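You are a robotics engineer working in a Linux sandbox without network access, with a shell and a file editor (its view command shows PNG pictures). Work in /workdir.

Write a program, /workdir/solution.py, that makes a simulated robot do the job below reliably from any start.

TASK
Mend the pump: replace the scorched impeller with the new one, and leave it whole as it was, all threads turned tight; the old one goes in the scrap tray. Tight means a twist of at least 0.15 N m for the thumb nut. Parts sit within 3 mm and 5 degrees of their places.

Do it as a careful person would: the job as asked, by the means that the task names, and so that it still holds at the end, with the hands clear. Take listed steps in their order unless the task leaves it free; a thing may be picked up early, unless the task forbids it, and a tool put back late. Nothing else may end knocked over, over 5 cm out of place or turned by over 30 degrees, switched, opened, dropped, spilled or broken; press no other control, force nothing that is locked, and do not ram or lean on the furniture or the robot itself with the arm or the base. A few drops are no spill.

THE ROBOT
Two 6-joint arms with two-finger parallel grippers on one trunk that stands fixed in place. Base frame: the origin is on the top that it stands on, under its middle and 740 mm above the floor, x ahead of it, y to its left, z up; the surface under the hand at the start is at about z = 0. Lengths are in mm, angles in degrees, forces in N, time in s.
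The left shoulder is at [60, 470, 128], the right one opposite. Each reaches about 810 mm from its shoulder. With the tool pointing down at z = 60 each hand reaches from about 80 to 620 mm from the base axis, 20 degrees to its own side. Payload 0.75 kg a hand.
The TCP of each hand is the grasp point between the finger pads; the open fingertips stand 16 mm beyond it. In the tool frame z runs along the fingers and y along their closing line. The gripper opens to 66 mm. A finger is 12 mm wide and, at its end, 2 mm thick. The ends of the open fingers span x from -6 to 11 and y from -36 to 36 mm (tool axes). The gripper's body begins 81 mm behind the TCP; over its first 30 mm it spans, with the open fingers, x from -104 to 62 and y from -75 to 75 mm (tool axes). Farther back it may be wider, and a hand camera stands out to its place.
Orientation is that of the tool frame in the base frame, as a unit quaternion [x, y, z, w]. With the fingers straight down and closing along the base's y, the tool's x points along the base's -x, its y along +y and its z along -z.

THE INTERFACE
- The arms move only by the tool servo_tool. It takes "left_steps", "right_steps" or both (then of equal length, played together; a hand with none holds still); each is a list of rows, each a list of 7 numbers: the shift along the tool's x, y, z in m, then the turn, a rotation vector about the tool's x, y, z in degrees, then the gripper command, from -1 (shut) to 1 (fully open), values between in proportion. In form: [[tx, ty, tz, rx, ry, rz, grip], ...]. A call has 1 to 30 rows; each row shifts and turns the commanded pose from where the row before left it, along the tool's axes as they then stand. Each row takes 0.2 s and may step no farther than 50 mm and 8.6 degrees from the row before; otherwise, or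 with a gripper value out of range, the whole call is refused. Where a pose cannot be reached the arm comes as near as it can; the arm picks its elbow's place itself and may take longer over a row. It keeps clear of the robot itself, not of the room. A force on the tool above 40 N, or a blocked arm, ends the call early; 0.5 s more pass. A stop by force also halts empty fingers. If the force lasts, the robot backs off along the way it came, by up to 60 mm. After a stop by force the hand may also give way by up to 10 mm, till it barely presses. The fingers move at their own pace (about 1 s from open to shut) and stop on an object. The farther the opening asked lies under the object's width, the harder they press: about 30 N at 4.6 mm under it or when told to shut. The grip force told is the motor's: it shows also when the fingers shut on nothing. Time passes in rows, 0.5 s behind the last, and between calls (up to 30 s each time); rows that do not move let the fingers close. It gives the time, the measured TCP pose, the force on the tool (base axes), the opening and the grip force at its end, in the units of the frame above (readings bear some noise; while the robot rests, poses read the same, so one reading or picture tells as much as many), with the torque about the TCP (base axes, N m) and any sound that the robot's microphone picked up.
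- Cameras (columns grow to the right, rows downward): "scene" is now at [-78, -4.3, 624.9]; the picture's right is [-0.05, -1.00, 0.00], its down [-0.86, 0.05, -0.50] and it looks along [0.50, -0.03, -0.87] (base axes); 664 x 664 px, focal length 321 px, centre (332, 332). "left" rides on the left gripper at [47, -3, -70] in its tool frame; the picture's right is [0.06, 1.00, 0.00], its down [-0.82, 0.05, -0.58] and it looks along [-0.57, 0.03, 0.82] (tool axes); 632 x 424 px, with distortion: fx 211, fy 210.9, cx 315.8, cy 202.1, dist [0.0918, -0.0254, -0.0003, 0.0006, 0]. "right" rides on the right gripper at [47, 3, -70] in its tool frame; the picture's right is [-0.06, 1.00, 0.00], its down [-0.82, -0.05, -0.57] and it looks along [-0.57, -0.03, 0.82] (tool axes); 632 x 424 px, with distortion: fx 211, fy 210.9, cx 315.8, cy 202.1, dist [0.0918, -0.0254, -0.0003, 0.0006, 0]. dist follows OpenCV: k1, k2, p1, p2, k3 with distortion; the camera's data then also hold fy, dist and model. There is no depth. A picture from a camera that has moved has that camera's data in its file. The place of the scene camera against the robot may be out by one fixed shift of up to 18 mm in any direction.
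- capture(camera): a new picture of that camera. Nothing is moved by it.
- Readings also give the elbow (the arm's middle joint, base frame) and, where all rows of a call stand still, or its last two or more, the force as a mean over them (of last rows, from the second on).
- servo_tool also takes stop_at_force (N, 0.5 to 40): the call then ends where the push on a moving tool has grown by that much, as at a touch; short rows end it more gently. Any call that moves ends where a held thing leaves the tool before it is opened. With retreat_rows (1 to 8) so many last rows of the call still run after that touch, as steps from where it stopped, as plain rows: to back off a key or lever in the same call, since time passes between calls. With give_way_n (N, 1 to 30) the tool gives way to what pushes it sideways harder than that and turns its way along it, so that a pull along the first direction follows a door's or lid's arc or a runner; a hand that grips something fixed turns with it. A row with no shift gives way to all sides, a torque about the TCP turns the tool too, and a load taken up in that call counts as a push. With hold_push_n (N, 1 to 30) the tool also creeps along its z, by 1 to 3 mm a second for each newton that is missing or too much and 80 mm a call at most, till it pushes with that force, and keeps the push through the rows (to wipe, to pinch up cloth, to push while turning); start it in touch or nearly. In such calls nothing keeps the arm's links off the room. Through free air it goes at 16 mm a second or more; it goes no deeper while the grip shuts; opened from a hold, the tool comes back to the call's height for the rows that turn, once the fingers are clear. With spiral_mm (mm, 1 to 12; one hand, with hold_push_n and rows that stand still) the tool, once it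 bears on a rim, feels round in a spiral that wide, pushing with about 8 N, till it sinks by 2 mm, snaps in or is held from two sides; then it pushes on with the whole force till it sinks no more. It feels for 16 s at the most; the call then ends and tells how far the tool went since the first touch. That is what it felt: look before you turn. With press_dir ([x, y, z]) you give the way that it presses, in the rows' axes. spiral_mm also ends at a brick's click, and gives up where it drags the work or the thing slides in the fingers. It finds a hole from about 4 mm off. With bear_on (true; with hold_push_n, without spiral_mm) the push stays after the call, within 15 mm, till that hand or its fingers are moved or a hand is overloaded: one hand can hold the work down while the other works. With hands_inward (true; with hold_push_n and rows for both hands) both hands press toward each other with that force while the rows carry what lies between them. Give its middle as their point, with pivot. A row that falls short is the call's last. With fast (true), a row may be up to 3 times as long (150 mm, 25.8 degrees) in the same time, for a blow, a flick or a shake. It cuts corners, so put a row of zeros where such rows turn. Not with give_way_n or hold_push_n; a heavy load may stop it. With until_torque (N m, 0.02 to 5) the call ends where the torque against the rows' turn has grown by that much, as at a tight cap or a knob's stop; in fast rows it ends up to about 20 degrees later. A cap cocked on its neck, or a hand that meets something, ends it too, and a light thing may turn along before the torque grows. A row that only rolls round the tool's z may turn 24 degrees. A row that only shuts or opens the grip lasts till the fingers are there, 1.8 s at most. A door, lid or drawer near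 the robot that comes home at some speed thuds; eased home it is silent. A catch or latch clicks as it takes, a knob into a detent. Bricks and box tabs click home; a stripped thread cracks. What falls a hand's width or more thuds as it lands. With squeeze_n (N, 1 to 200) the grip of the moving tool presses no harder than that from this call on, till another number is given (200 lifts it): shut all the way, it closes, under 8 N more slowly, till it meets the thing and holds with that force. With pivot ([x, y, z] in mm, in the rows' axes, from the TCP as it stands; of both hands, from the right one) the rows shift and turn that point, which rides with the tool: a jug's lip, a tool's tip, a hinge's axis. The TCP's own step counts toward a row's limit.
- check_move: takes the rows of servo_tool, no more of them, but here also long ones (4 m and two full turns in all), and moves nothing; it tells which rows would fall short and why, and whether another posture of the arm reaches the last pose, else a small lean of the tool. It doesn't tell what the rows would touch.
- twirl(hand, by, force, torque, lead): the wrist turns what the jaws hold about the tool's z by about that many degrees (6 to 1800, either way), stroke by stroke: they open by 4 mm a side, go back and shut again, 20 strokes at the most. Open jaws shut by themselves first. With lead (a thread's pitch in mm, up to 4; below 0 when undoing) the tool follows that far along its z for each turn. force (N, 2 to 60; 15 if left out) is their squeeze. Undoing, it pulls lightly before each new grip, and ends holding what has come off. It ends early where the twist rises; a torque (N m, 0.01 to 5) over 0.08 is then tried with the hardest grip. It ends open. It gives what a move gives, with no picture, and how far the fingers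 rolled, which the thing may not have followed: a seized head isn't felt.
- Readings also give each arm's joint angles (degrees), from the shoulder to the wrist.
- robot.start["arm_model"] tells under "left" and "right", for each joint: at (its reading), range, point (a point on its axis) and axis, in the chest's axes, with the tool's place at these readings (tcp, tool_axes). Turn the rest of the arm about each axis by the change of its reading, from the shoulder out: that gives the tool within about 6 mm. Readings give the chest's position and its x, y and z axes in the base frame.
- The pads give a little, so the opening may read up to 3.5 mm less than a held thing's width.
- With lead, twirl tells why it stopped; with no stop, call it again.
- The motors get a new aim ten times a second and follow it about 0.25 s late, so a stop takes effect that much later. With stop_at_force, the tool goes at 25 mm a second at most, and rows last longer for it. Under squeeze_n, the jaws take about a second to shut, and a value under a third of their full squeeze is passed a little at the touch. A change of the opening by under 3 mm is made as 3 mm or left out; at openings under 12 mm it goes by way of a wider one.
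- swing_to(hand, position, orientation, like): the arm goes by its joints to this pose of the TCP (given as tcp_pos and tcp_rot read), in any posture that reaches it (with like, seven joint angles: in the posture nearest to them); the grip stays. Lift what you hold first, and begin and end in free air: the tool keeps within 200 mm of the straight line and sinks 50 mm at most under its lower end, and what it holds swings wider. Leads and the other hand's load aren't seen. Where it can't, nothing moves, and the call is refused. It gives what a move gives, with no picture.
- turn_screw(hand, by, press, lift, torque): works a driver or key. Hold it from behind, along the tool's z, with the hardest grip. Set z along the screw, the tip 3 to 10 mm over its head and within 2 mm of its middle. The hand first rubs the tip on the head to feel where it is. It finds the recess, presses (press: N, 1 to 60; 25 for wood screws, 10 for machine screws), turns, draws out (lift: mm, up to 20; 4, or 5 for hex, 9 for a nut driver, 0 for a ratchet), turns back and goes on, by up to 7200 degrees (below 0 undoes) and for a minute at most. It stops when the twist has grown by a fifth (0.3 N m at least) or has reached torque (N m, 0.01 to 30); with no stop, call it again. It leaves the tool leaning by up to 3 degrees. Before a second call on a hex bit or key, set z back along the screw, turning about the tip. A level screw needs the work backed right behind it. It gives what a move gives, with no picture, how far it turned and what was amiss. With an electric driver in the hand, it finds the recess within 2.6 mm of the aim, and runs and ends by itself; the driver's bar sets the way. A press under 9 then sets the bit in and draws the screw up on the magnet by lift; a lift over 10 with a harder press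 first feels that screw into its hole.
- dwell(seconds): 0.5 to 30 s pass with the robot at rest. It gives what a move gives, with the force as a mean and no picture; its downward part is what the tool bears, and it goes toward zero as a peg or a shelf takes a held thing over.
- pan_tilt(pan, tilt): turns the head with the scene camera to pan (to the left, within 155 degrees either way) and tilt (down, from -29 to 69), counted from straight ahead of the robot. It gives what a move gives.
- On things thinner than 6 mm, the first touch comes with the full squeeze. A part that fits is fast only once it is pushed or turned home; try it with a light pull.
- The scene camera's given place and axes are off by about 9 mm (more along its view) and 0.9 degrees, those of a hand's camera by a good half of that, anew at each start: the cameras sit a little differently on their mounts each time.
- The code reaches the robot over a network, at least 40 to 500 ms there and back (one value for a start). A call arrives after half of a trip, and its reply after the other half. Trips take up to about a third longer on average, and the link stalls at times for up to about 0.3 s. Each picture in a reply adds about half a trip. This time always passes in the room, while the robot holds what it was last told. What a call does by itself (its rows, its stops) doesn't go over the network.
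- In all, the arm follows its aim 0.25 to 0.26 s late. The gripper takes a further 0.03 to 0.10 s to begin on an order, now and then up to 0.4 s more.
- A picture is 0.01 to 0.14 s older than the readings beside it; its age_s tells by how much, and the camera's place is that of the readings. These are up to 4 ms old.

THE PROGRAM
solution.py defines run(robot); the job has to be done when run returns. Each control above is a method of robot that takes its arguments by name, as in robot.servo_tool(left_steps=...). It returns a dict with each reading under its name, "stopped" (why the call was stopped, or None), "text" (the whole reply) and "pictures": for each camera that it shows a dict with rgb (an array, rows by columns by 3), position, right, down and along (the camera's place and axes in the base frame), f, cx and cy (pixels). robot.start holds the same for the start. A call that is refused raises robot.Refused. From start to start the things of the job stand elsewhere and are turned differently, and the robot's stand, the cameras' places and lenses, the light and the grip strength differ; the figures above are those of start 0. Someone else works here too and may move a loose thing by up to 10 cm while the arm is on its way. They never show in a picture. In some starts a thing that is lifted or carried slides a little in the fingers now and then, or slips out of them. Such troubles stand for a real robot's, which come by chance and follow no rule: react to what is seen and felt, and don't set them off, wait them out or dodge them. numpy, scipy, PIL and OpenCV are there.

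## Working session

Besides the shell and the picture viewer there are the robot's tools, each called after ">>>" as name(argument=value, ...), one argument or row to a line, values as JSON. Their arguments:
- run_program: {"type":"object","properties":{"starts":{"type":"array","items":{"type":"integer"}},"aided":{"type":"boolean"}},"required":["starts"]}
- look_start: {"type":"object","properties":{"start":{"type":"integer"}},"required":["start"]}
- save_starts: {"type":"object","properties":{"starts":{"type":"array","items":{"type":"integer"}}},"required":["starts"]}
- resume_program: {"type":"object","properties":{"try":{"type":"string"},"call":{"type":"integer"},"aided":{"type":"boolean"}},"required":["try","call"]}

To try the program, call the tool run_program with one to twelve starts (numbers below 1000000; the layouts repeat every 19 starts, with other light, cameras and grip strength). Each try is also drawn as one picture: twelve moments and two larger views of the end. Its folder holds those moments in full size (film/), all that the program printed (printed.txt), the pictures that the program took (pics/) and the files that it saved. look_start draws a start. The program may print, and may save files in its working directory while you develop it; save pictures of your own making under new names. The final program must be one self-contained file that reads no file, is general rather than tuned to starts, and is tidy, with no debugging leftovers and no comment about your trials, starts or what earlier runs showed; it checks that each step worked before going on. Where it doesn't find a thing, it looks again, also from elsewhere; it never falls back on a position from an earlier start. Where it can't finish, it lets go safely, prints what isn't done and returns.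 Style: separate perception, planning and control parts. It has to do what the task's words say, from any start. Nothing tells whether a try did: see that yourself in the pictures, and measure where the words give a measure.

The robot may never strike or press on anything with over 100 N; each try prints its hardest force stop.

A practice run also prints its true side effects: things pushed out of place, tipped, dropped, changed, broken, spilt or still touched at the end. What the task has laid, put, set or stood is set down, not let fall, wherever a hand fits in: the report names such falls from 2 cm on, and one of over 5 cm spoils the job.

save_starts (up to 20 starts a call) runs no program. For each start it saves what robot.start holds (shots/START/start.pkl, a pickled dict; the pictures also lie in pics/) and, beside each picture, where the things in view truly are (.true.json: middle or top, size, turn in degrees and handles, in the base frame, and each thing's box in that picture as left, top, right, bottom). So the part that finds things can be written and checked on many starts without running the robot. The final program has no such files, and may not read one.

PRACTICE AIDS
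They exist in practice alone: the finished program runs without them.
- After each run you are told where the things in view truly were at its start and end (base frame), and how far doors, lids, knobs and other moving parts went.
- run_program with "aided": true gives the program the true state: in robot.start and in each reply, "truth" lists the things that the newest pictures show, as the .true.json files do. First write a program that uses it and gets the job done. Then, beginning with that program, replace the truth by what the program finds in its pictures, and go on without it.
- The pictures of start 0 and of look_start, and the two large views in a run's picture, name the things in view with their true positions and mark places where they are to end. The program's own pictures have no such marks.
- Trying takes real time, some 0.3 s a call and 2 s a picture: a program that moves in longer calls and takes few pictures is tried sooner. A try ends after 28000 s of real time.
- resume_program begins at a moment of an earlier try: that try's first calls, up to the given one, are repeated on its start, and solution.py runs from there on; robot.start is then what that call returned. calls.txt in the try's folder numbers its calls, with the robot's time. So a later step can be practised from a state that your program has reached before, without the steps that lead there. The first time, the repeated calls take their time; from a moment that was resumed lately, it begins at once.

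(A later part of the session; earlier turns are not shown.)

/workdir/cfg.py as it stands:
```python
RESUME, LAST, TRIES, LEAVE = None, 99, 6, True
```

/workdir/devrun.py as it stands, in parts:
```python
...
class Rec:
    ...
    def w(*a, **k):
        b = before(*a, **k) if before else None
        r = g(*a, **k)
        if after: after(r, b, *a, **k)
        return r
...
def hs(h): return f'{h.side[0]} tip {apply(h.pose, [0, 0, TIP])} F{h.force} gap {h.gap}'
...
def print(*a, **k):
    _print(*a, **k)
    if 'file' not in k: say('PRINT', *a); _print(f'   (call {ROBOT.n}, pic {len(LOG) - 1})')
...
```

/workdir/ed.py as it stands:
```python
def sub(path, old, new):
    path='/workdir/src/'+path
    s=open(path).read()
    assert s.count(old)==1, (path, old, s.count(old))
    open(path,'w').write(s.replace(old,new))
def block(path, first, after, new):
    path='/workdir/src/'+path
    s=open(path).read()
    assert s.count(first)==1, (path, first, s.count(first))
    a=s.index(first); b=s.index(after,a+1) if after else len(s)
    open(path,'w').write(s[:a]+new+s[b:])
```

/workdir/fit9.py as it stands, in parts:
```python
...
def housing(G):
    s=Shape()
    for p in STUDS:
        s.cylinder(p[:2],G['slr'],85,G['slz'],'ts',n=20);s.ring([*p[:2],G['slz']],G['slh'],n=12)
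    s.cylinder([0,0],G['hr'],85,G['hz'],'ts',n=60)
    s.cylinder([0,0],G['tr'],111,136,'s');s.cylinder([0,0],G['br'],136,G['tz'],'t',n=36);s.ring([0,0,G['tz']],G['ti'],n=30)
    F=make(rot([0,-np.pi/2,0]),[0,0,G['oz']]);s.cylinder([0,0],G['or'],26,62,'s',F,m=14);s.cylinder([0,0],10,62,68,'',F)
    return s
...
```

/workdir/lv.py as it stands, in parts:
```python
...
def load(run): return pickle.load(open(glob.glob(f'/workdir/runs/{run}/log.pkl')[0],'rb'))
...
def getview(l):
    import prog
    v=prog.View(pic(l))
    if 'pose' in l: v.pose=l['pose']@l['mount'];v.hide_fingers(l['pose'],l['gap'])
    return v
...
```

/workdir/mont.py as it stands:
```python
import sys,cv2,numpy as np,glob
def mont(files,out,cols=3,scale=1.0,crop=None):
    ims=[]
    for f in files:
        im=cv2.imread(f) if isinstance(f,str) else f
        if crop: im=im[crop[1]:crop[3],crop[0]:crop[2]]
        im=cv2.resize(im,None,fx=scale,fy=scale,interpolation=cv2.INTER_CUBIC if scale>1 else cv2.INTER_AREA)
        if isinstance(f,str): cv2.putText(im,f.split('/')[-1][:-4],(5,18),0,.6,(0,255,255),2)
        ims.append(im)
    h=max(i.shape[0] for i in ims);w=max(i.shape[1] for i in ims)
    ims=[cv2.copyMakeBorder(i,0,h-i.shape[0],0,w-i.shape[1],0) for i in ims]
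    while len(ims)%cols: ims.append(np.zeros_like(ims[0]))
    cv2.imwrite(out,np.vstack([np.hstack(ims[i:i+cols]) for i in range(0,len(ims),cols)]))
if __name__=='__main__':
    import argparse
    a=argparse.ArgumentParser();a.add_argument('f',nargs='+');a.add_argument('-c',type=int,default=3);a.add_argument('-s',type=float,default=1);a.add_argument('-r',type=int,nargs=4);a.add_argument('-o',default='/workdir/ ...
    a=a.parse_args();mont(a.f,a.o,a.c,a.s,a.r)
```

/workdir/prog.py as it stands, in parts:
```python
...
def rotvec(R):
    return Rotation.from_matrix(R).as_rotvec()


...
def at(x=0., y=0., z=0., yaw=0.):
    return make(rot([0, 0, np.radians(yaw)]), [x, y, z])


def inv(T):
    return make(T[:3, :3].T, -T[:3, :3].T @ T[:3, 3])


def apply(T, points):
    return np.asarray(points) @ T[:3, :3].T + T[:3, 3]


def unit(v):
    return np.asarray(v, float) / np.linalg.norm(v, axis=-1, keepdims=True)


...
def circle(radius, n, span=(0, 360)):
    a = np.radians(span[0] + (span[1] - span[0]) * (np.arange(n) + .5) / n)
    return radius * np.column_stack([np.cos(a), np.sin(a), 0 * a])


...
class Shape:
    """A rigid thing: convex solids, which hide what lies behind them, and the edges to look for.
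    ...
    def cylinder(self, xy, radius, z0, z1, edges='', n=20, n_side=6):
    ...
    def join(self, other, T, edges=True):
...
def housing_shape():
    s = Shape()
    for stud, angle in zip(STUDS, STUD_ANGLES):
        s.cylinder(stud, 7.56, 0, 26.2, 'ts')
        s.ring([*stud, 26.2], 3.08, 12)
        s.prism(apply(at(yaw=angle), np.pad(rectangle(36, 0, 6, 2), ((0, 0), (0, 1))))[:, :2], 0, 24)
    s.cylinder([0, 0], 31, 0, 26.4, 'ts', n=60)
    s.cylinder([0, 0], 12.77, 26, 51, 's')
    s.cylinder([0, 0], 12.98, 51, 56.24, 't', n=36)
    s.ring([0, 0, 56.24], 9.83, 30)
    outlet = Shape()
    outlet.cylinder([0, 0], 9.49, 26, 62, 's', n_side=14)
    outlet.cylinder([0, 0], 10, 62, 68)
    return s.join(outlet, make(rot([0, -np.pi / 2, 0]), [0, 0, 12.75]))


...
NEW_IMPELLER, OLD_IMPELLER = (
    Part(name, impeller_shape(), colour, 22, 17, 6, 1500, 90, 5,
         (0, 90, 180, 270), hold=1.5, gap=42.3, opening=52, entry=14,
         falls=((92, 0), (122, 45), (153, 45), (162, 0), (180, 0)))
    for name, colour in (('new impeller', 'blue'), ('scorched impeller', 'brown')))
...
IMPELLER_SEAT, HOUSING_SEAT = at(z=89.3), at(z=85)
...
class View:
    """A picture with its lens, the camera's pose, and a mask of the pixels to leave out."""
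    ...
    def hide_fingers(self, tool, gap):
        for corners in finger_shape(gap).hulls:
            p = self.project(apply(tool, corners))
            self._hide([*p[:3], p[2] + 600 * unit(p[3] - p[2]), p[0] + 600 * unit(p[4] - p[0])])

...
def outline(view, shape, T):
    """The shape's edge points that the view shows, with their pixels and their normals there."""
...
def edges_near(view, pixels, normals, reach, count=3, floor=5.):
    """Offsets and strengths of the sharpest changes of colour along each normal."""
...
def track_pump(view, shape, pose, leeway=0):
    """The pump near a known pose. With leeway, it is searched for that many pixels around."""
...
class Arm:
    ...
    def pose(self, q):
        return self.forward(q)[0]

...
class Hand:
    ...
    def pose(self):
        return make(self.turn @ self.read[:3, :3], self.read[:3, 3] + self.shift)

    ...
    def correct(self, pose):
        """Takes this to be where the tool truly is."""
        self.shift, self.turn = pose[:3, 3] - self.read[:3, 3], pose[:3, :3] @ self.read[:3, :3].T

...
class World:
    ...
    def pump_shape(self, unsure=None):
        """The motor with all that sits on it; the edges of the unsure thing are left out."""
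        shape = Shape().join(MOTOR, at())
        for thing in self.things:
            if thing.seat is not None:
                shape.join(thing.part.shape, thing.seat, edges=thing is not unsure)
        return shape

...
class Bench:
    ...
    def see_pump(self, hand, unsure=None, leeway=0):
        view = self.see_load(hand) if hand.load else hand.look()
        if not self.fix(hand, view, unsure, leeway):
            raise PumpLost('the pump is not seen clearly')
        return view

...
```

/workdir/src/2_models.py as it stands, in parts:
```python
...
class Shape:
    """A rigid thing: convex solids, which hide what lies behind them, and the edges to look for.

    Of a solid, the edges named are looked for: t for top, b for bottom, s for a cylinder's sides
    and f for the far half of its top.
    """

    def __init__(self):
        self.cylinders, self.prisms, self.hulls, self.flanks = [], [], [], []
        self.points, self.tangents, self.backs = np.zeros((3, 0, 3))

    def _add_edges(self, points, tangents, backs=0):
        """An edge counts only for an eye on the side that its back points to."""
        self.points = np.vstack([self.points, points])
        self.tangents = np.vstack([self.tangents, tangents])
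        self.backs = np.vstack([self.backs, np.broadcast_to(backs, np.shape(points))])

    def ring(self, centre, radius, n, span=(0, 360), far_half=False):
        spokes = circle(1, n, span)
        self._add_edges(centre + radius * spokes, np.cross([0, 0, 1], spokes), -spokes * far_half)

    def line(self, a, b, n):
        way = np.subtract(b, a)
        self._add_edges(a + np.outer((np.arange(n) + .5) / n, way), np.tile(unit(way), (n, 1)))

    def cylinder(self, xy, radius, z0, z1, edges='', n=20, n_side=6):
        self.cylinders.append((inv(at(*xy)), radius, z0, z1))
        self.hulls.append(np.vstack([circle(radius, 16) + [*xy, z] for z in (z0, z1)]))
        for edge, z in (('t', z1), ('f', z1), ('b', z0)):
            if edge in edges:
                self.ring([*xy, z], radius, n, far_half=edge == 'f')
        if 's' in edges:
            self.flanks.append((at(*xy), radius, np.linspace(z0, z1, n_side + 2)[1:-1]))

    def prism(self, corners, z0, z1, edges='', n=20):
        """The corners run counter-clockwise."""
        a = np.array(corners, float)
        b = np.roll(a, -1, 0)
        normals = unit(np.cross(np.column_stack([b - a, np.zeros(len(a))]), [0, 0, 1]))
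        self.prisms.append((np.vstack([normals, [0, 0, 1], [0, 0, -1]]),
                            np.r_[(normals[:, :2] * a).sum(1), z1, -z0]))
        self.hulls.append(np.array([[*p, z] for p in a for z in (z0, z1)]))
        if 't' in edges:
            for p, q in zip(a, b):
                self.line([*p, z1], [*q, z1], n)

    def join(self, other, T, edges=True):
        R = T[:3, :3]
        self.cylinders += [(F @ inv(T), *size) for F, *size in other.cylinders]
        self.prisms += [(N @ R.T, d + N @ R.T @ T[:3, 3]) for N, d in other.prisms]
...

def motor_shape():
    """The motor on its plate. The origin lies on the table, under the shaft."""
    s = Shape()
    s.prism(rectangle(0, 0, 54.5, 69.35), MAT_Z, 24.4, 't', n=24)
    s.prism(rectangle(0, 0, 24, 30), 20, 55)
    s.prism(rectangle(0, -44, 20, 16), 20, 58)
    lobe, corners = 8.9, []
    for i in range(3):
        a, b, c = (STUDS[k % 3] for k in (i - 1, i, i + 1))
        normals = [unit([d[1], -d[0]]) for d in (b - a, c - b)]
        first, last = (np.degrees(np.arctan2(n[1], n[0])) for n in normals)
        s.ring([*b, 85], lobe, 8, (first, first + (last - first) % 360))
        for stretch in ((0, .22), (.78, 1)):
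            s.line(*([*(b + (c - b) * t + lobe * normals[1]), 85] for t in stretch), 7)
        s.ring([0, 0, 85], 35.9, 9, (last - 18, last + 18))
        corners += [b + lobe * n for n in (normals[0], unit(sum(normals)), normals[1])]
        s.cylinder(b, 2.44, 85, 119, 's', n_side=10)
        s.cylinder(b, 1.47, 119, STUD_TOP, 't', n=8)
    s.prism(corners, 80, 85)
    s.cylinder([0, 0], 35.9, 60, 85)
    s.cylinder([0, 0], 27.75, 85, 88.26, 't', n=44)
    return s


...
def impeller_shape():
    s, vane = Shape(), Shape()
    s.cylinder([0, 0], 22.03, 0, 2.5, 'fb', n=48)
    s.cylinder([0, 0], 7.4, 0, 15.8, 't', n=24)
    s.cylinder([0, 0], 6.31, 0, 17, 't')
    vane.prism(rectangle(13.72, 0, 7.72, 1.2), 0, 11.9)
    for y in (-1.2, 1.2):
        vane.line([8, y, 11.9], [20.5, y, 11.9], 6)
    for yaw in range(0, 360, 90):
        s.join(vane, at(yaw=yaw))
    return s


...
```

View /workdir/v/a.png

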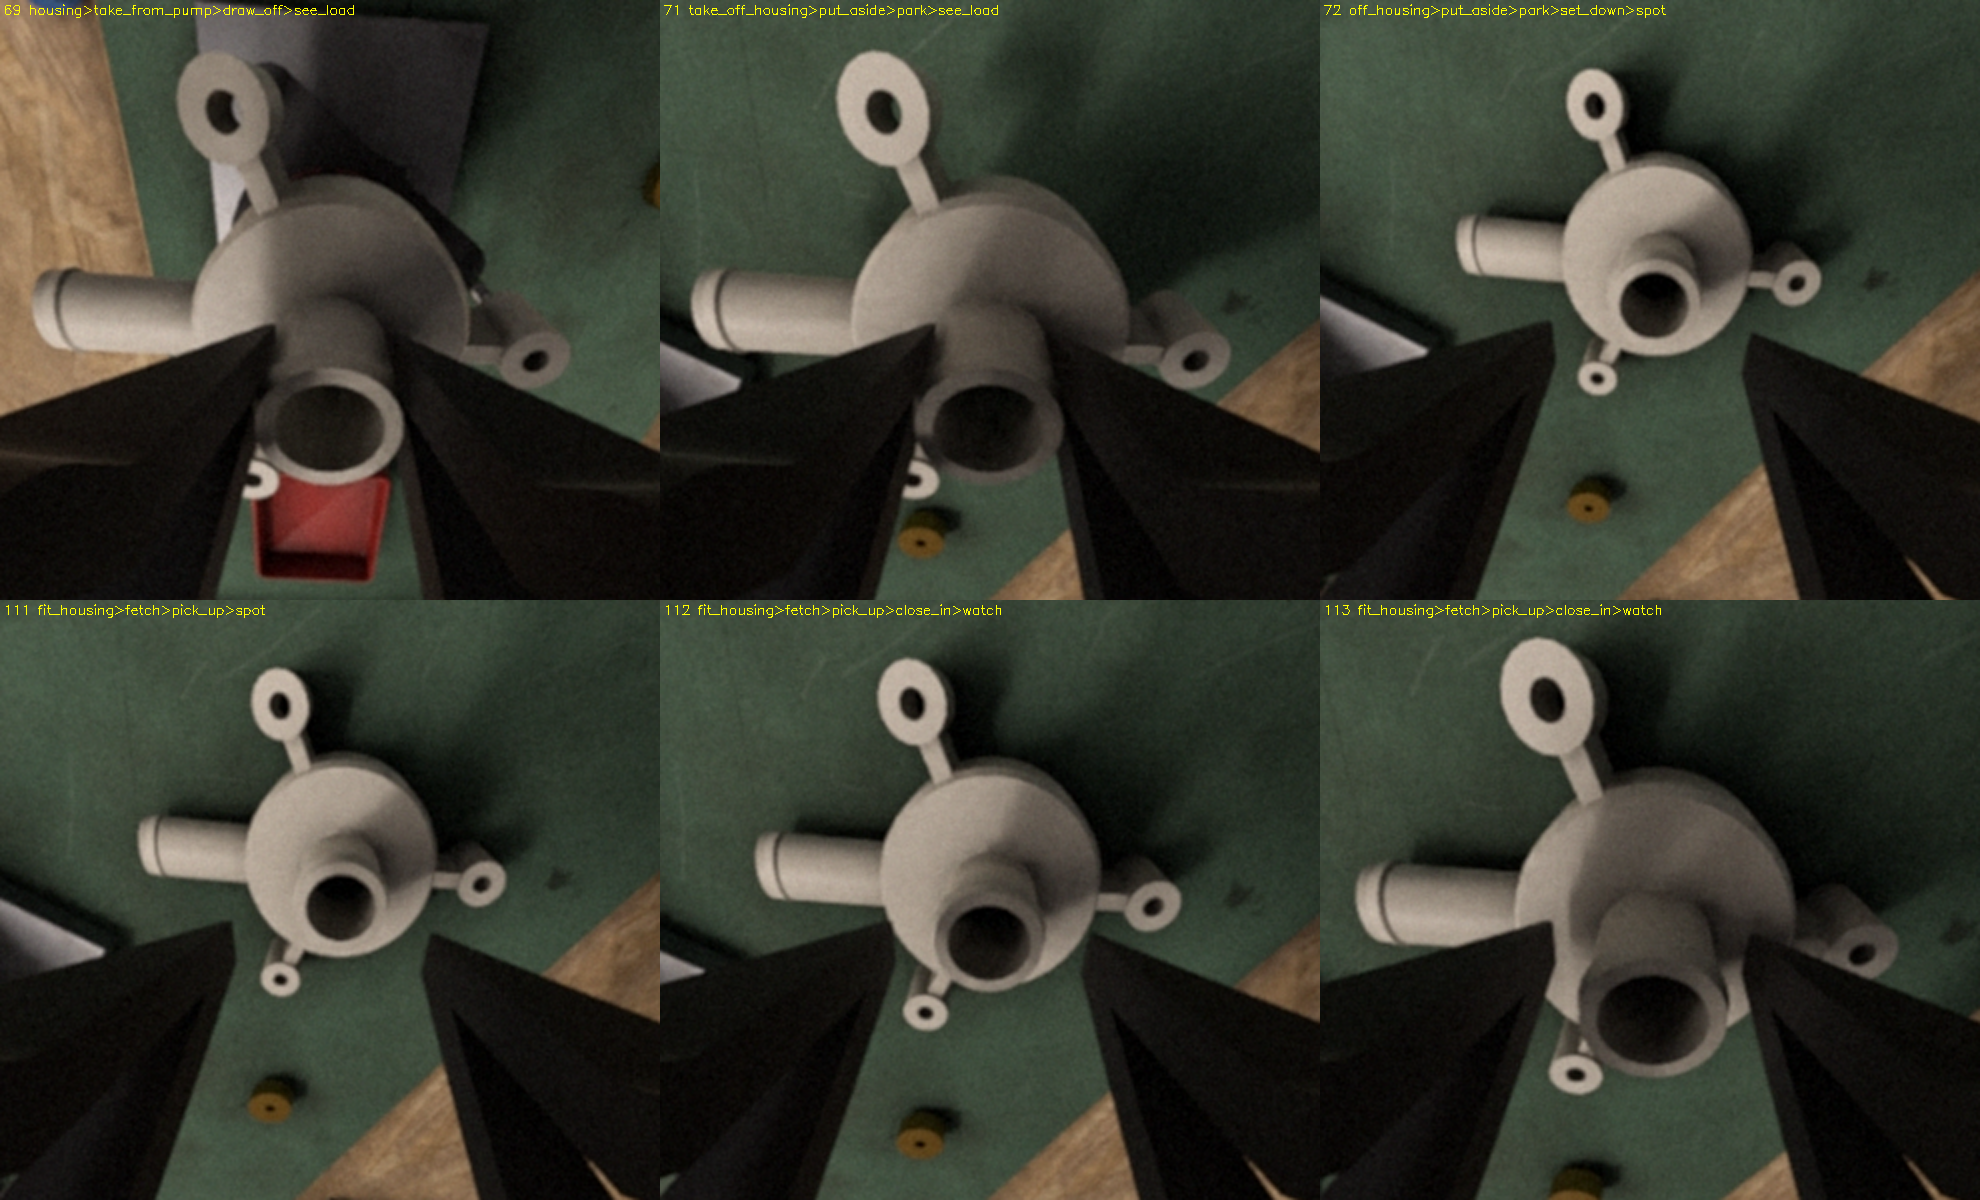

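```bash
cd /workdir; cat ed.py; cat > replay.py <<'E'
"""Replays the pictures of housing insertions through see_pump, compares with the truth."""
import sys,glob,pickle,lv,numpy as np
import prog
from prog import *
np.set_printoptions(precision=1,suppress=True,linewidth=190)
CONST={k:v for k,v in vars(prog).items() if isinstance(v,Part)}
def thaw(v,memo):
    if isinstance(v,list): return [thaw(x,memo) for x in v]
    if isinstance(v,tuple) and v and isinstance(v[0],str):
        if v[0]=='@robot': return None
        if v[0]=='@const': return CONST[v[1]]
        if v[0]=='@ref': return memo[v[1]]
        if v[0]=='@obj':
            o=memo[v[2]]=object.__new__(getattr(prog,v[1]));o.__dict__.update({k:thaw(x,memo) for k,x in v[3].items()});return o
    return v
def state(run,step): return thaw(pickle.load(open(f'runs/{run}/cp{step}.pkl','rb'))[1],{})
if __name__=='__main__':
  for d in sorted(glob.glob('runs/'+sys.argv[1])):
    run=d[5:]
    if not glob.glob(d+'/cp8.pkl'): continue
    L=lv.load(run);b=state(run,7);h=b.worker;w=b.world
    idx=[i for i,l in enumerate(L) if 'fit_housing>insert' in l['where']]
    h.load=w.housing;w.housing.pose=None;E=[]
    for k,i in enumerate(idx):
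        l=L[i];h.q=l['q'];h.read=h.arm.pose(h.q);h.gap=l['gap']
        if k==0: h.correct(l['pose']);h.hold=l['hold']
        def look(l=l):
            v=View(lv.pic(l));v.pose=h.pose@h.mount;v.hide_fingers(h.pose,h.gap);return v
        h.look=look
        b.see_pump(h,leeway=40 if k==0 else 0)
        t={x['name']:x for x in l['truth']};m=t.get('pump motor');hs=t['pump housing']
        if m is None: continue
        M=at(*m['centre'][:2],0,m['yaw']+90)
        true=apply(inv(M),hs['centre'])+[.7,0,0]
        est=apply(inv(w.pump)@h.load_pose,[-6.2,0,28.1])
        if est[2]-28.1>118 and est[2]-28.1<135: E.append(est-true)
    E=np.array(E);print(run,len(E),'mean',E.mean(0),'max',abs(E).max(0),flush=True)
E
python replay.py '02[23]*' > o1.txt &
python - <<'E'
from ed import *
sub('2_models.py',"""    s.cylinder([0, 0], 31, 0, 26.4, 'ts', n=60)
""","""    s.cylinder([0, 0], 32.6, 0, 3, 'b', n=60)
    s.cylinder([0, 0], 31, 3, 26.4, 'ts', n=60)
""")
E
sleep 5; ./mk.sh devrun.py cfg.py; python replay.py '02[23]*' > o2.txt; wait; paste o1.txt o2.txt
```

```text
def sub(path, old, new):
    path='/workdir/src/'+path
    s=open(path).read()
    assert s.count(old)==1, (path, old, s.count(old))
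    open(path,'w').write(s.replace(old,new))
def block(path, first, after, new):
    path='/workdir/src/'+path
    s=open(path).read()
    assert s.count(first)==1, (path, first, s.count(first))
    a=s.index(first); b=s.index(after,a+1) if after else len(s)
    open(path,'w').write(s[:a]+new+s[b:])
022_start22 6 mean [-0.8 -0.6  1.1] max [1.2 1.  1.6]	022_start22 6 mean [-1.  -0.7  1.1] max [1.2 1.  1.6]
022_start23 5 mean [ 1.1 -0.9 -0.8] max [1.5 1.2 1.1]	022_start23 5 mean [ 2.1 -1.6 -1.3] max [2.5 2.  1.6]
022_start27 7 mean [ 1.9 -2.7 -1.2] max [2.5 3.2 1.6]	022_start27 7 mean [ 0.2 -1.1 -0.5] max [1.  1.7 1.1]
022_start28 10 mean [ 0.3  0.4 -0.1] max [0.9 1.2 0.5]	022_start28 10 mean [0.1 0.6 0.1] max [0.6 1.2 0.5]
022_start29 7 mean [-1.2  0.1  1.1] max [2.3 0.4 1.6]	022_start29 7 mean [-1.3 -0.   1. ] max [1.8 0.4 1.5]
022_start33 10 mean [ 2.6 -1.8 -1.5] max [3.1 2.6 1.9]	022_start33 10 mean [ 2.7 -1.8 -1.6] max [3.1 2.7 2. ]
022_start36 9 mean [ 3.5 -1.9 -1.8] max [4.1 2.7 2.4]	022_start36 9 mean [ 3.4 -1.7 -1.8] max [4.1 2.2 2.3]
022_start37 5 mean [ 0.3 -0.4 -0.4] max [0.7 0.8 0.8]	022_start37 5 mean [ 0.5 -0.5 -0.5] max [1.2 1.2 1. ]
023_start40 5 mean [-1. -1.  1.] max [1.4 1.3 1.3]	023_start40 5 mean [-1. -1.  1.] max [1.2 1.3 1.3]
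023_start41 5 mean [-0.5 -0.  -0.1] max [0.8 0.4 1.2]	023_start41 5 mean [-0.6 -0.  -0.2] max [0.8 0.4 1.1]
023_start44 9 mean [-0.2  0.   1. ] max [0.9 1.  1.5]	023_start44 9 mean [-0.3 -0.1  0.9] max [0.9 0.7 1.3]
023_start45 6 mean [ 0.4  0.1 -0.4] max [0.7 0.5 1.3]	023_start45 6 mean [ 0.5  0.  -0.4] max [0.9 0.5 1. ]
023_start46 39 mean [ 2.5 -1.3 -1.4] max [4.4 2.3 2.3]	023_start46 39 mean [ 1.9 -0.8 -1.1] max [3.9 1.8 2.2]
023_start49 4 mean [ 0.1  0.1 -0.3] max [0.9 0.4 0.6]	023_start49 4 mean [ 0.2  0.  -0.3] max [0.9 0.4 0.6]
023_start51 25 mean [ 2.3 -0.5 -1. ] max [4.7 4.7 2.8]	023_start51 24 mean [ 2.3 -0.3 -1.1] max [3.  1.1 2. ]
023_start53 5 mean [-1.1 -0.7  1. ] max [1.3 1.3 1.5]	023_start53 5 mean [-0.8 -0.5  0.9] max [1.  0.9 1.4]
```

```bash
cd /workdir; cat > replay2.py <<'E'
from replay import *
import cv2
from mont import mont
ims=[]
for run in sys.argv[1:]:
    L=lv.load(run);b=state(run,7);h=b.worker;w=b.world
    idx=[i for i,l in enumerate(L) if 'fit_housing>insert' in l['where']][:9]
    h.load=w.housing;w.housing.pose=None;print(run,h.side)
    for k,i in enumerate(idx):
        l=L[i];h.q=l['q'];h.read=h.arm.pose(h.q);h.gap=l['gap']
        if k==0: h.correct(l['pose']);h.hold=l['hold']
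        def look(l=l):
            v=View(lv.pic(l));v.pose=h.pose@h.mount;v.hide_fingers(h.pose,h.gap);return v
        h.look=look
        v=b.see_pump(h,leeway=40 if k==0 else 0)
        t={x['name']:x for x in l['truth']};m=t.get('pump motor');hs=t['pump housing']
        M=at(*m['centre'][:2],0,m['yaw']+90)
        true=apply(inv(M),hs['centre'])+[.7,0,0]
        est=apply(inv(w.pump)@h.load_pose,[-6.2,0,28.1])
        print(i,round(est[2]-28.1),est-true,'turn',np.degrees(rotvec(h.turn)),'shift',h.shift)
        if k in (1,6):
            _,p,n=outline(v,w.pump_shape(),w.pump);o,st=edges_near(v,p,n,1.5);hit=abs(o).min(1)<.8
            im=np.clip((v.image[:,:,::-1]/255)**.5*255,0,255).astype(np.uint8)[0:220,170:470];im=cv2.resize(im,None,fx=3,fy=3,interpolation=cv2.INTER_CUBIC)
            for q,g in zip(p,hit): q=(q-[170,0]+.5)*3-.5;cv2.circle(im,(int(q[0]*16),int(q[1]*16)),20,(0,255,0) if g else (0,0,255),-1,cv2.LINE_AA,4)
            ims.append(im)
mont(ims,'v/a.png',2)
E
python replay2.py 022_start36 022_start33 023_start51
```

```text
022_start36 left
145 138 [ 3.  -1.9 -2. ] turn [-0.6  0.4  0.1] shift [ 3.4 -1.5  0.2]
146 143 [ 3.3 -1.8 -2.5] turn [-0.7  0.5  0.2] shift [ 4.  -0.9  0.2]
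147 133 [ 3.7 -2.2 -2.3] turn [-0.8  0.5  0.2] shift [ 4.  -0.8  0.8]
148 130 [ 3.6 -1.8 -1.9] turn [-0.7  0.6  0.1] shift [ 4.2 -1.   0.6]
149 127 [ 3.2 -1.8 -1.6] turn [-0.8  0.6  0.1] shift [ 3.9 -1.   0.7]
150 125 [ 4.1 -1.9 -2. ] turn [-0.8  0.6  0.3] shift [ 4.  -1.   0.1]
151 122 [ 3.6 -1.8 -2.3] turn [-0.9  0.6  0.4] shift [ 3.7 -0.8  0.8]
152 122 [ 3.2 -1.5 -2. ] turn [-1.   0.5  0.4] shift [ 3.4 -0.6  1.1]
153 122 [ 3.1 -1.6 -2. ] turn [-1.   0.4  0.4] shift [ 3.2 -0.6  1.3]
022_start33 left
104 140 [ 3.2 -3.2 -1.7] turn [0.1 1.8 1.2] shift [ 3.8 -2.3  0.5]
105 142 [ 2.6 -3.1 -1.9] turn [-0.1  1.9  1.3] shift [ 3.9 -1.9  0.5]
106 135 [ 2.6 -3.1 -1.8] turn [-0.4  2.   1.4] shift [ 3.9 -1.6  1.3]
107 132 [ 2.9 -2.2 -1.2] turn [-0.4  1.9  1.4] shift [ 3.7 -1.3  1.3]
108 130 [ 2.9 -2.7 -1.9] turn [-0.5  1.9  1.3] shift [ 3.6 -1.   1.2]
109 128 [ 3.1 -1.7 -1.2] turn [-0.7  1.9  1.3] shift [ 3.7 -0.8  1.4]
110 128 [ 2.8 -1.9 -1.9] turn [-0.7  1.9  1.3] shift [ 3.8 -0.8  1.6]
111 126 [ 2.6 -1.7 -2. ] turn [-0.7  1.9  1.3] shift [ 3.9 -0.5  0.7]
112 124 [ 2.3 -1.9 -1.6] turn [-0.7  1.8  1.3] shift [ 3.2 -0.4  1.3]
023_start51 left
120 141 [ 2.7 -1.  -1.7] turn [1.5 1.2 0.9] shift [ 5.5  1.2 -0.4]
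121 143 [ 0.9 -1.5 -1.5] turn [1.9 1.  0.8] shift [ 4.4  1.1 -0.9]
122 135 [ 0.7 -0.4 -0.2] turn [1.4 0.5 0.8] shift [3.2 2.5 0.3]
123 135 [ 0.7 -0.4  0.3] turn [1.7 0.5 0.8] shift [3.7 1.9 0.7]
124 133 [ 1.5 -0.4 -0.6] turn [1.6 0.9 0.8] shift [ 4.2  1.9 -0.3]
125 129 [ 1.9 -0.6 -0.9] turn [1.1 1.2 0.9] shift [ 4.9  2.5 -0.1]
126 128 [ 2.1  0.5 -0.2] turn [0.8 1.1 0.8] shift [ 4.7  3.  -0. ]
127 125 [ 2.6  0.1 -1.5] turn [0.8 1.4 0.8] shift [ 5.5  2.9 -0.7]
128 124 [ 2.7  0.1 -1.2] turn [0.8 1.4 0.8] shift [ 5.4  2.3 -0.6]
```

View /workdir/v/a.png

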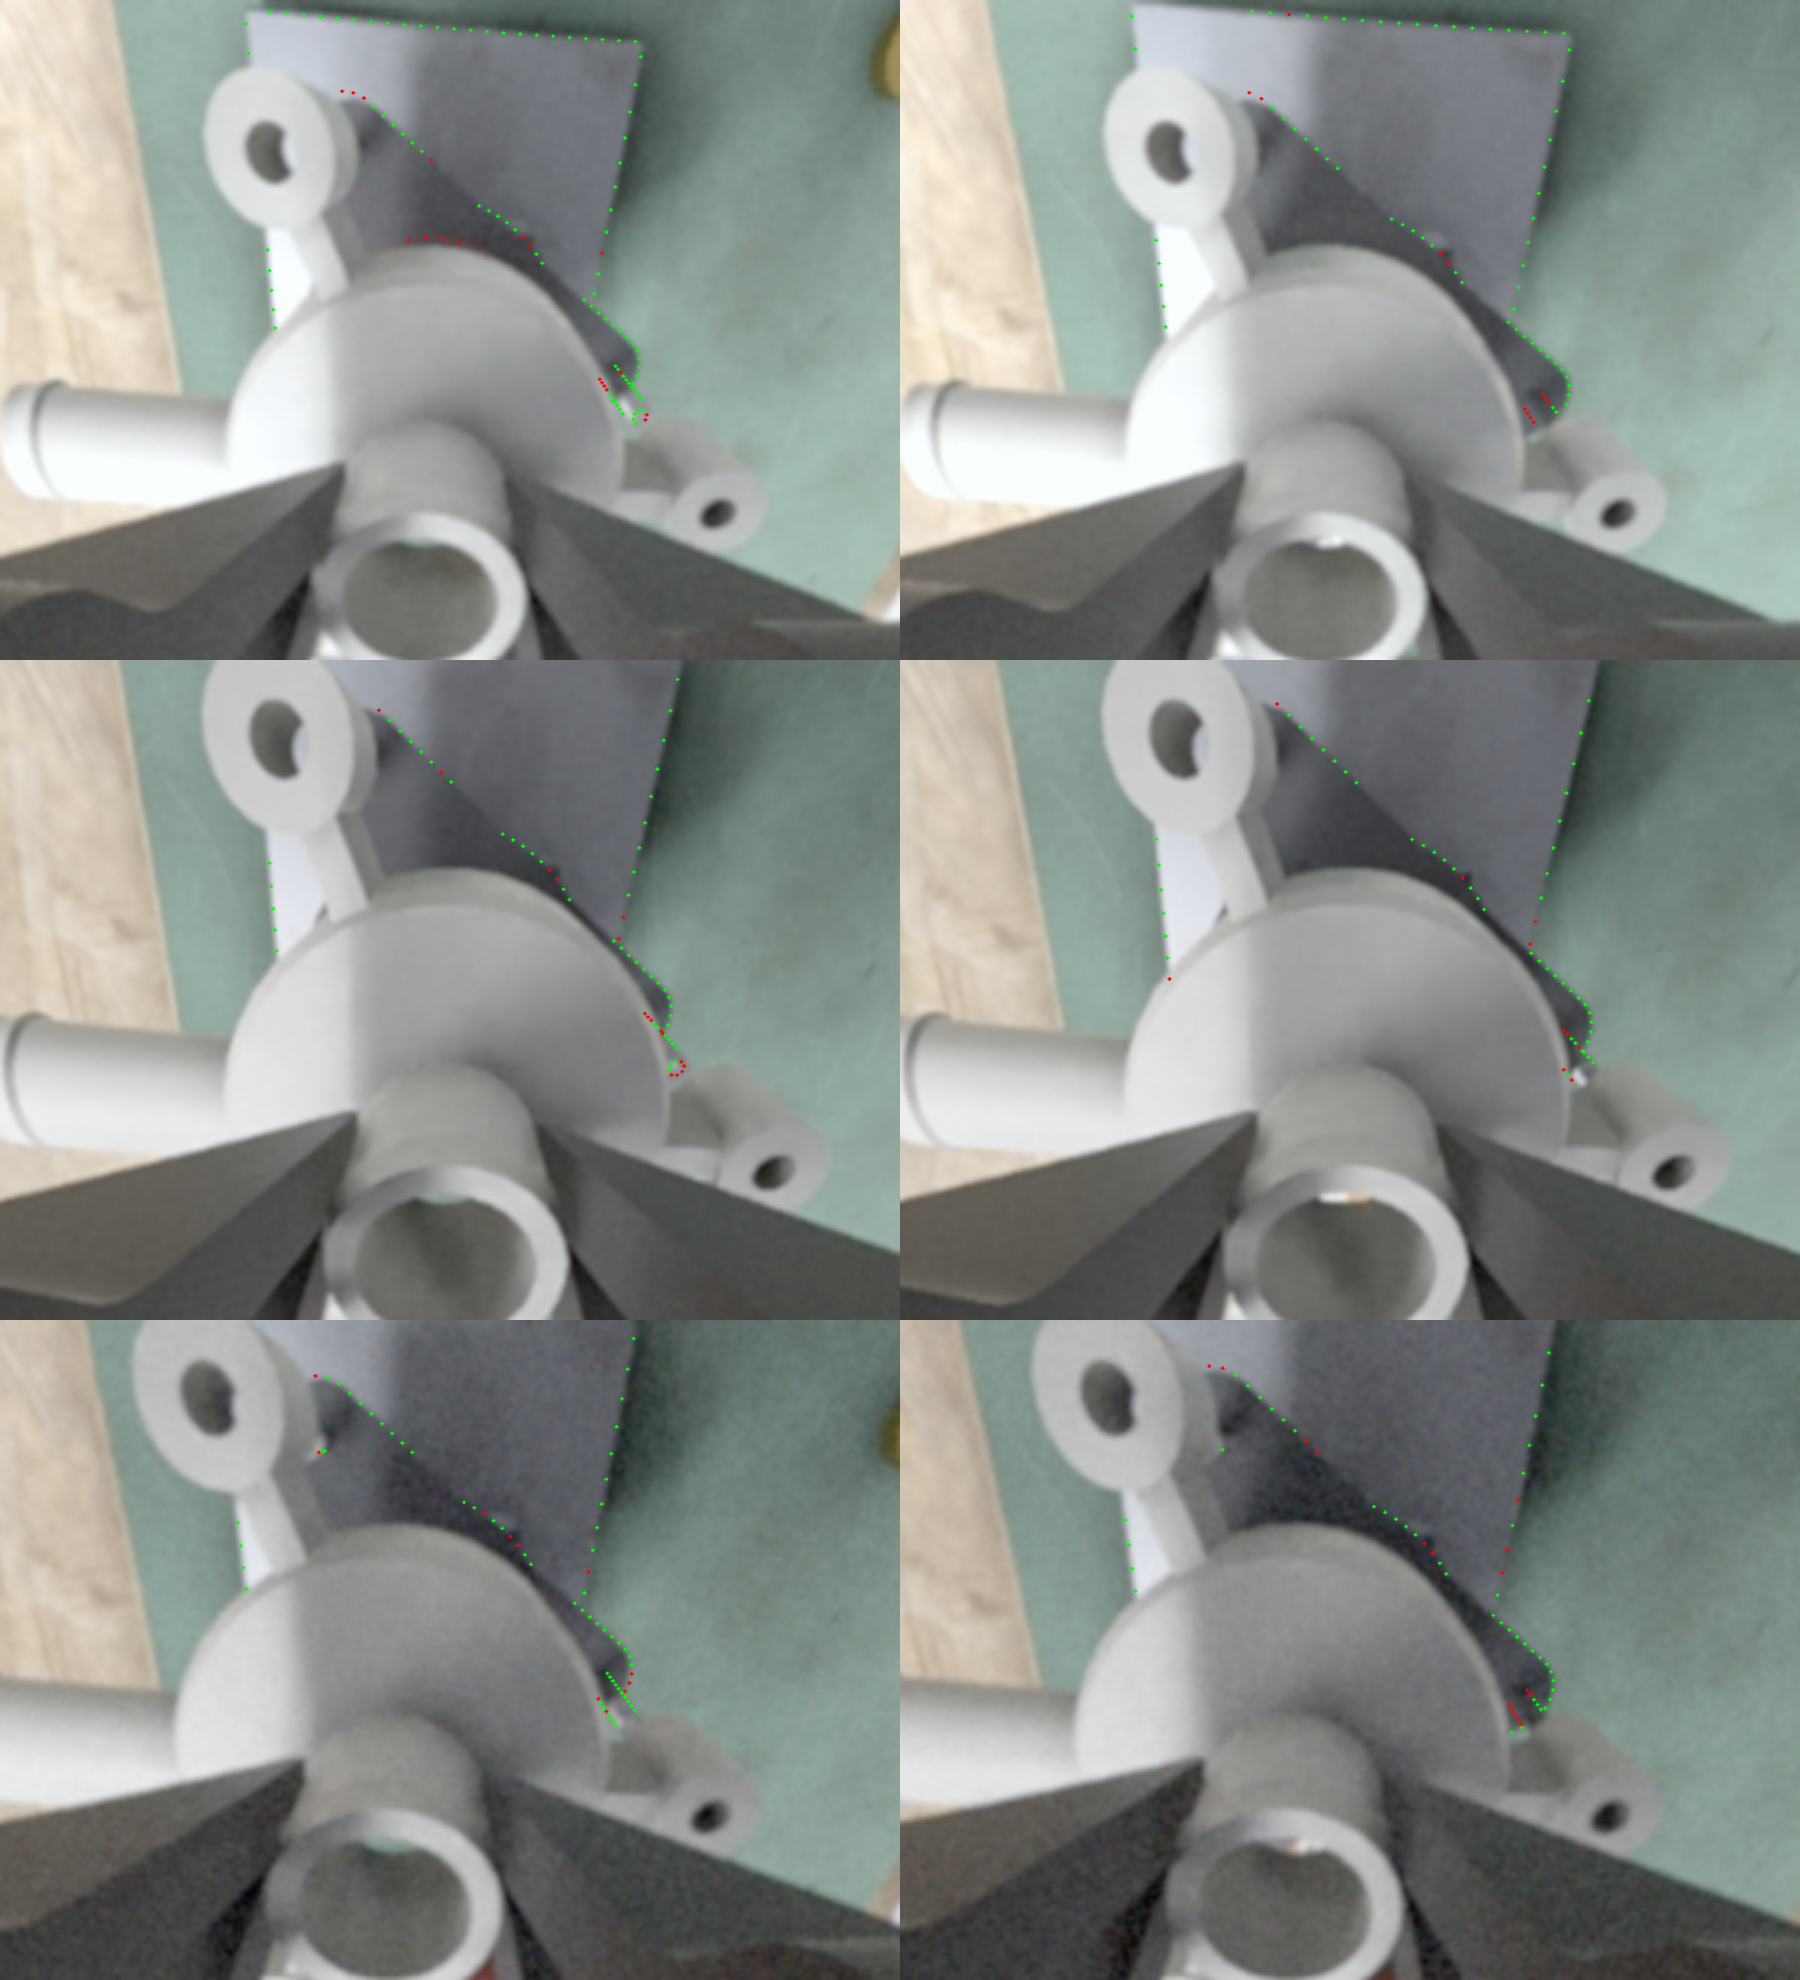

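```bash
cd /workdir; python - <<'E'
from ed import *
block('2_models.py','    Of a solid, the edges named','    def prism','''    Of a solid, the edges named are looked for: t for top, b for bottom, s for a cylinder's sides
    and o for its outline, which runs along the top on the far side and along the bottom on the near side.
    """

    def __init__(self):
        self.cylinders, self.prisms, self.hulls, self.flanks = [], [], [], []
        self.points, self.tangents, self.backs = np.zeros((3, 0, 3))

    def _add_edges(self, points, tangents, backs):
        """An edge counts only for an eye on the side that its back points to."""
        self.points = np.vstack([self.points, points])
        self.tangents = np.vstack([self.tangents, tangents])
        self.backs = np.vstack([self.backs, backs])

    def _add_rim(self, points, tangents, drop):
        """A counter-clockwise edge, or the outline of a wall that drops from it."""
        inward = np.cross([0, 0, drop], tangents)
        self._add_edges(points, tangents, inward)
        if drop:
            self._add_edges(points - [0, 0, drop], tangents, -inward)

    def ring(self, centre, radius, n, span=(0, 360), drop=0):
        spokes = circle(1, n, span)
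        self._add_rim(centre + radius * spokes, np.cross([0, 0, 1], spokes), drop)

    def line(self, a, b, n, drop=0):
        way = np.subtract(b, a)
        self._add_rim(a + np.outer((np.arange(n) + .5) / n, way), np.tile(unit(way), (n, 1)), drop)

    def cylinder(self, xy, radius, z0, z1, edges='', n=20, n_side=6):
        self.cylinders.append((inv(at(*xy)), radius, z0, z1))
        self.hulls.append(np.vstack([circle(radius, 16) + [*xy, z] for z in (z0, z1)]))
        for edge, z, drop in (('t', z1, 0), ('b', z0, 0), ('o', z1, z1 - z0)):
            if edge in edges:
                self.ring([*xy, z], radius, n, drop=drop)
        if 's' in edges:
            self.flanks.append((at(*xy), radius, np.linspace(z0, z1, n_side + 2)[1:-1]))

''')
sub('2_models.py',"22.03, 0, 2.5, 'fb'","22.03, 0, 2.5, 'o'")
sub('2_models.py',"def motor_shape():","def motor_shape(thickness=5, lobe=8.9, body=35.9):")
sub('2_models.py',"    lobe, corners = 8.9, []","    corners = []")
sub('2_models.py',"(first, first + (last - first) % 360))","(first, first + (last - first) % 360), thickness)")
sub('2_models.py',"for t in stretch), 7)","for t in stretch), 7, thickness)")
sub('2_models.py',"s.ring([0, 0, 85], 35.9, 9, (last - 18, last + 18))","s.ring([0, 0, 85], body, 9, (last - 18, last + 18), thickness)")
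sub('2_models.py',"s.prism(corners, 80, 85)","s.prism(corners, 85 - thickness, 85)")
sub('2_models.py',"s.cylinder([0, 0], 35.9, 60, 85)","s.cylinder([0, 0], body, 85 - thickness, 85)")
E
./mk.sh devrun.py cfg.py; python lv.py 023_start44 73 74 75 76 023_start46 73 74 -c 3 -s 2 -r 150 0 480 300 -n; python - <<'E'
import lv
L=lv.load('023_start44')
for i in range(66,90): print(i,L[i]['where'][-50:])
E
```

```text
66 take_off_housing>take_from_pump>close_in>see_pump
67 take_off_housing>take_from_pump>close_in>see_pump
68 take_off_housing>take_from_pump>draw_off>see_load
69 take_off_housing>put_aside>park>scene
70 take_off_housing>put_aside>park>see_load
71 take_off_housing>put_aside>park>set_down>spot
72 old_impeller>take_from_pump>reach_on_pump>see_pump
73 crap_old_impeller>take_from_pump>close_in>see_pump
74 crap_old_impeller>take_from_pump>close_in>see_pump
75 crap_old_impeller>take_from_pump>draw_off>see_load
76 scrap_old_impeller>see_tray>see_load
77 scrap_old_impeller>set_down>spot
78 fit_new_impeller>fetch>pick_up>spot
79 fit_new_impeller>fetch>pick_up>spot
80 fit_new_impeller>fetch>pick_up>close_in>watch
81 fit_new_impeller>fetch>pick_up>close_in>watch
82 fit_new_impeller>fetch>pick_up>see_load
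83 fit_new_impeller>insert>see_pump>see_load
84 fit_new_impeller>insert>see_pump>see_load
85 fit_new_impeller>insert>see_pump>see_load
86 fit_new_impeller>insert>see_pump>see_load
87 fit_new_impeller>insert>see_pump>see_load
88 fit_new_impeller>insert>see_pump>see_load
89 fit_new_impeller>insert>see_pump>see_load
```

View /workdir/v/a.png

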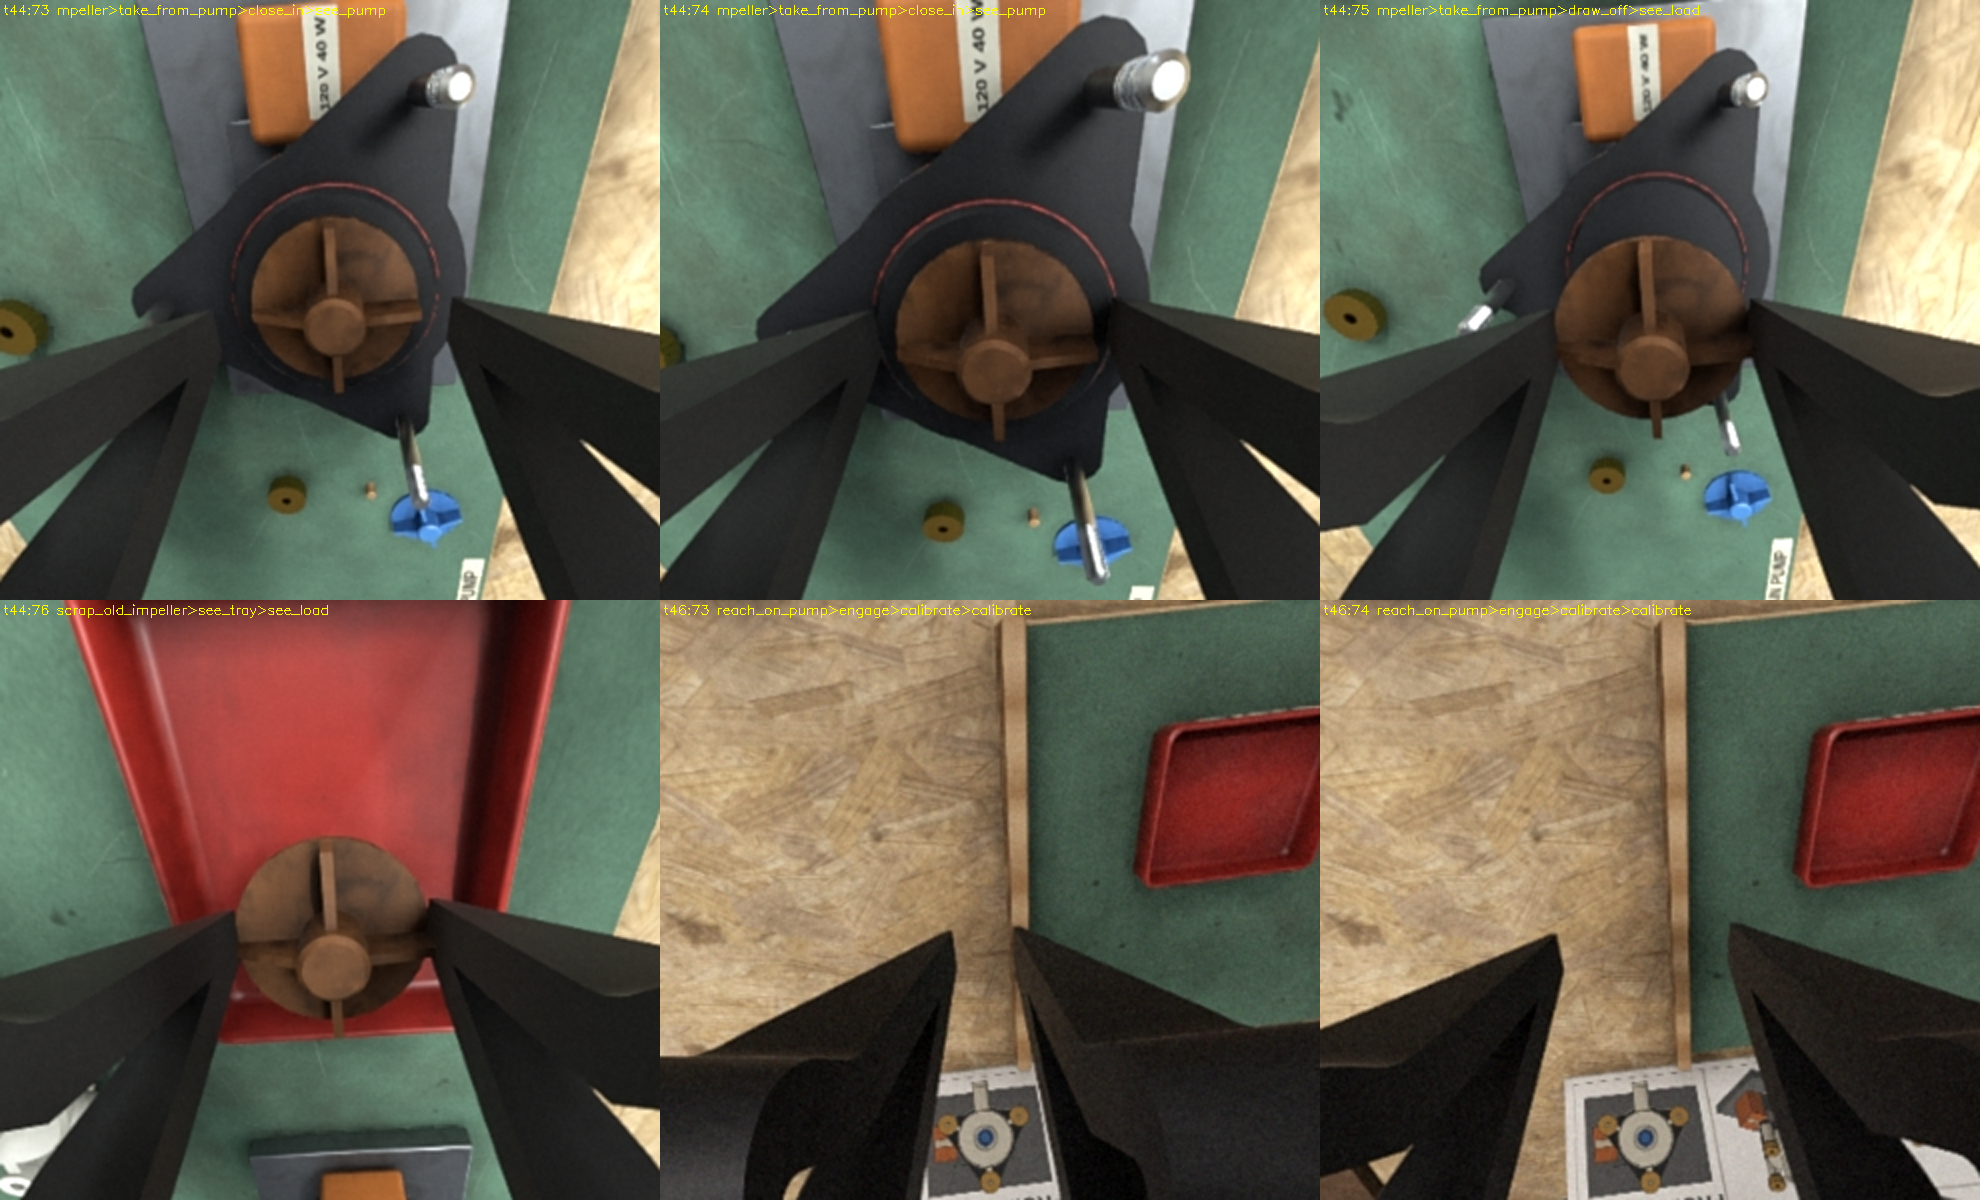

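```bash
cd /workdir; cat > t24.py <<'E'
from replay import *
np.set_printoptions(precision=2,suppress=True,linewidth=190)
S=[]
for run in ('023_start46','023_start44','023_start51','023_start53','023_start41','023_start49','022_start36','022_start33'):
    L=lv.load(run);k=0
    for i,l in enumerate(L):
        f=[f for f in l['fits'] if f['kind']=='pump']
        if f and 'pose' in l and ('old_impeller>take_from_pump' in l['where'] or 'new_impeller>leave' in l['where']):
            v=lv.getview(l);v.pose=f[-1]['cam'];S.append((v,f[-1]['pose']))
print(len(S))
def cost(m):
    sh=Shape().join(m,at()).join(OLD_IMPELLER.shape,IMPELLER_SEAT,edges=False);c=n=0
    for v,T in S:
        f=track_pump(v,sh,T);_,p,nn=outline(v,sh,f.pose);o,st=edges_near(v,p,nn,2);c+=np.minimum(abs(o).min(1),1).__pow__(2).sum();n+=len(p)
    return round(c/n,4)
for th in (0.01,2,3,4,5,6,8): print('th',th,[cost(motor_shape(th,lobe,35.9)) for lobe in (8.3,8.6,8.9,9.2)],flush=True)
for b in (35,35.5,35.9,36.3): print(b,cost(motor_shape(4,8.9,b)))
E
python t24.py
```

```text
29
th 0.01 [np.float64(0.4248), np.float64(0.3406), np.float64(0.3125), np.float64(0.3625)]
th 2 [np.float64(0.4046), np.float64(0.3097), np.float64(0.2859), np.float64(0.3527)]
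th 3 [np.float64(0.3996), np.float64(0.3047), np.float64(0.2861), np.float64(0.3568)]
th 4 [np.float64(0.3932), np.float64(0.2985), np.float64(0.2874), np.float64(0.3613)]
th 5 [np.float64(0.3854), np.float64(0.2963), np.float64(0.2905), np.float64(0.3643)]
th 6 [np.float64(0.3802), np.float64(0.2952), np.float64(0.2952), np.float64(0.3687)]
th 8 [np.float64(0.3746), np.float64(0.3002), np.float64(0.305), np.float64(0.3751)]
35 0.3524
35.5 0.3066
35.9 0.2874
36.3 0.3096
```

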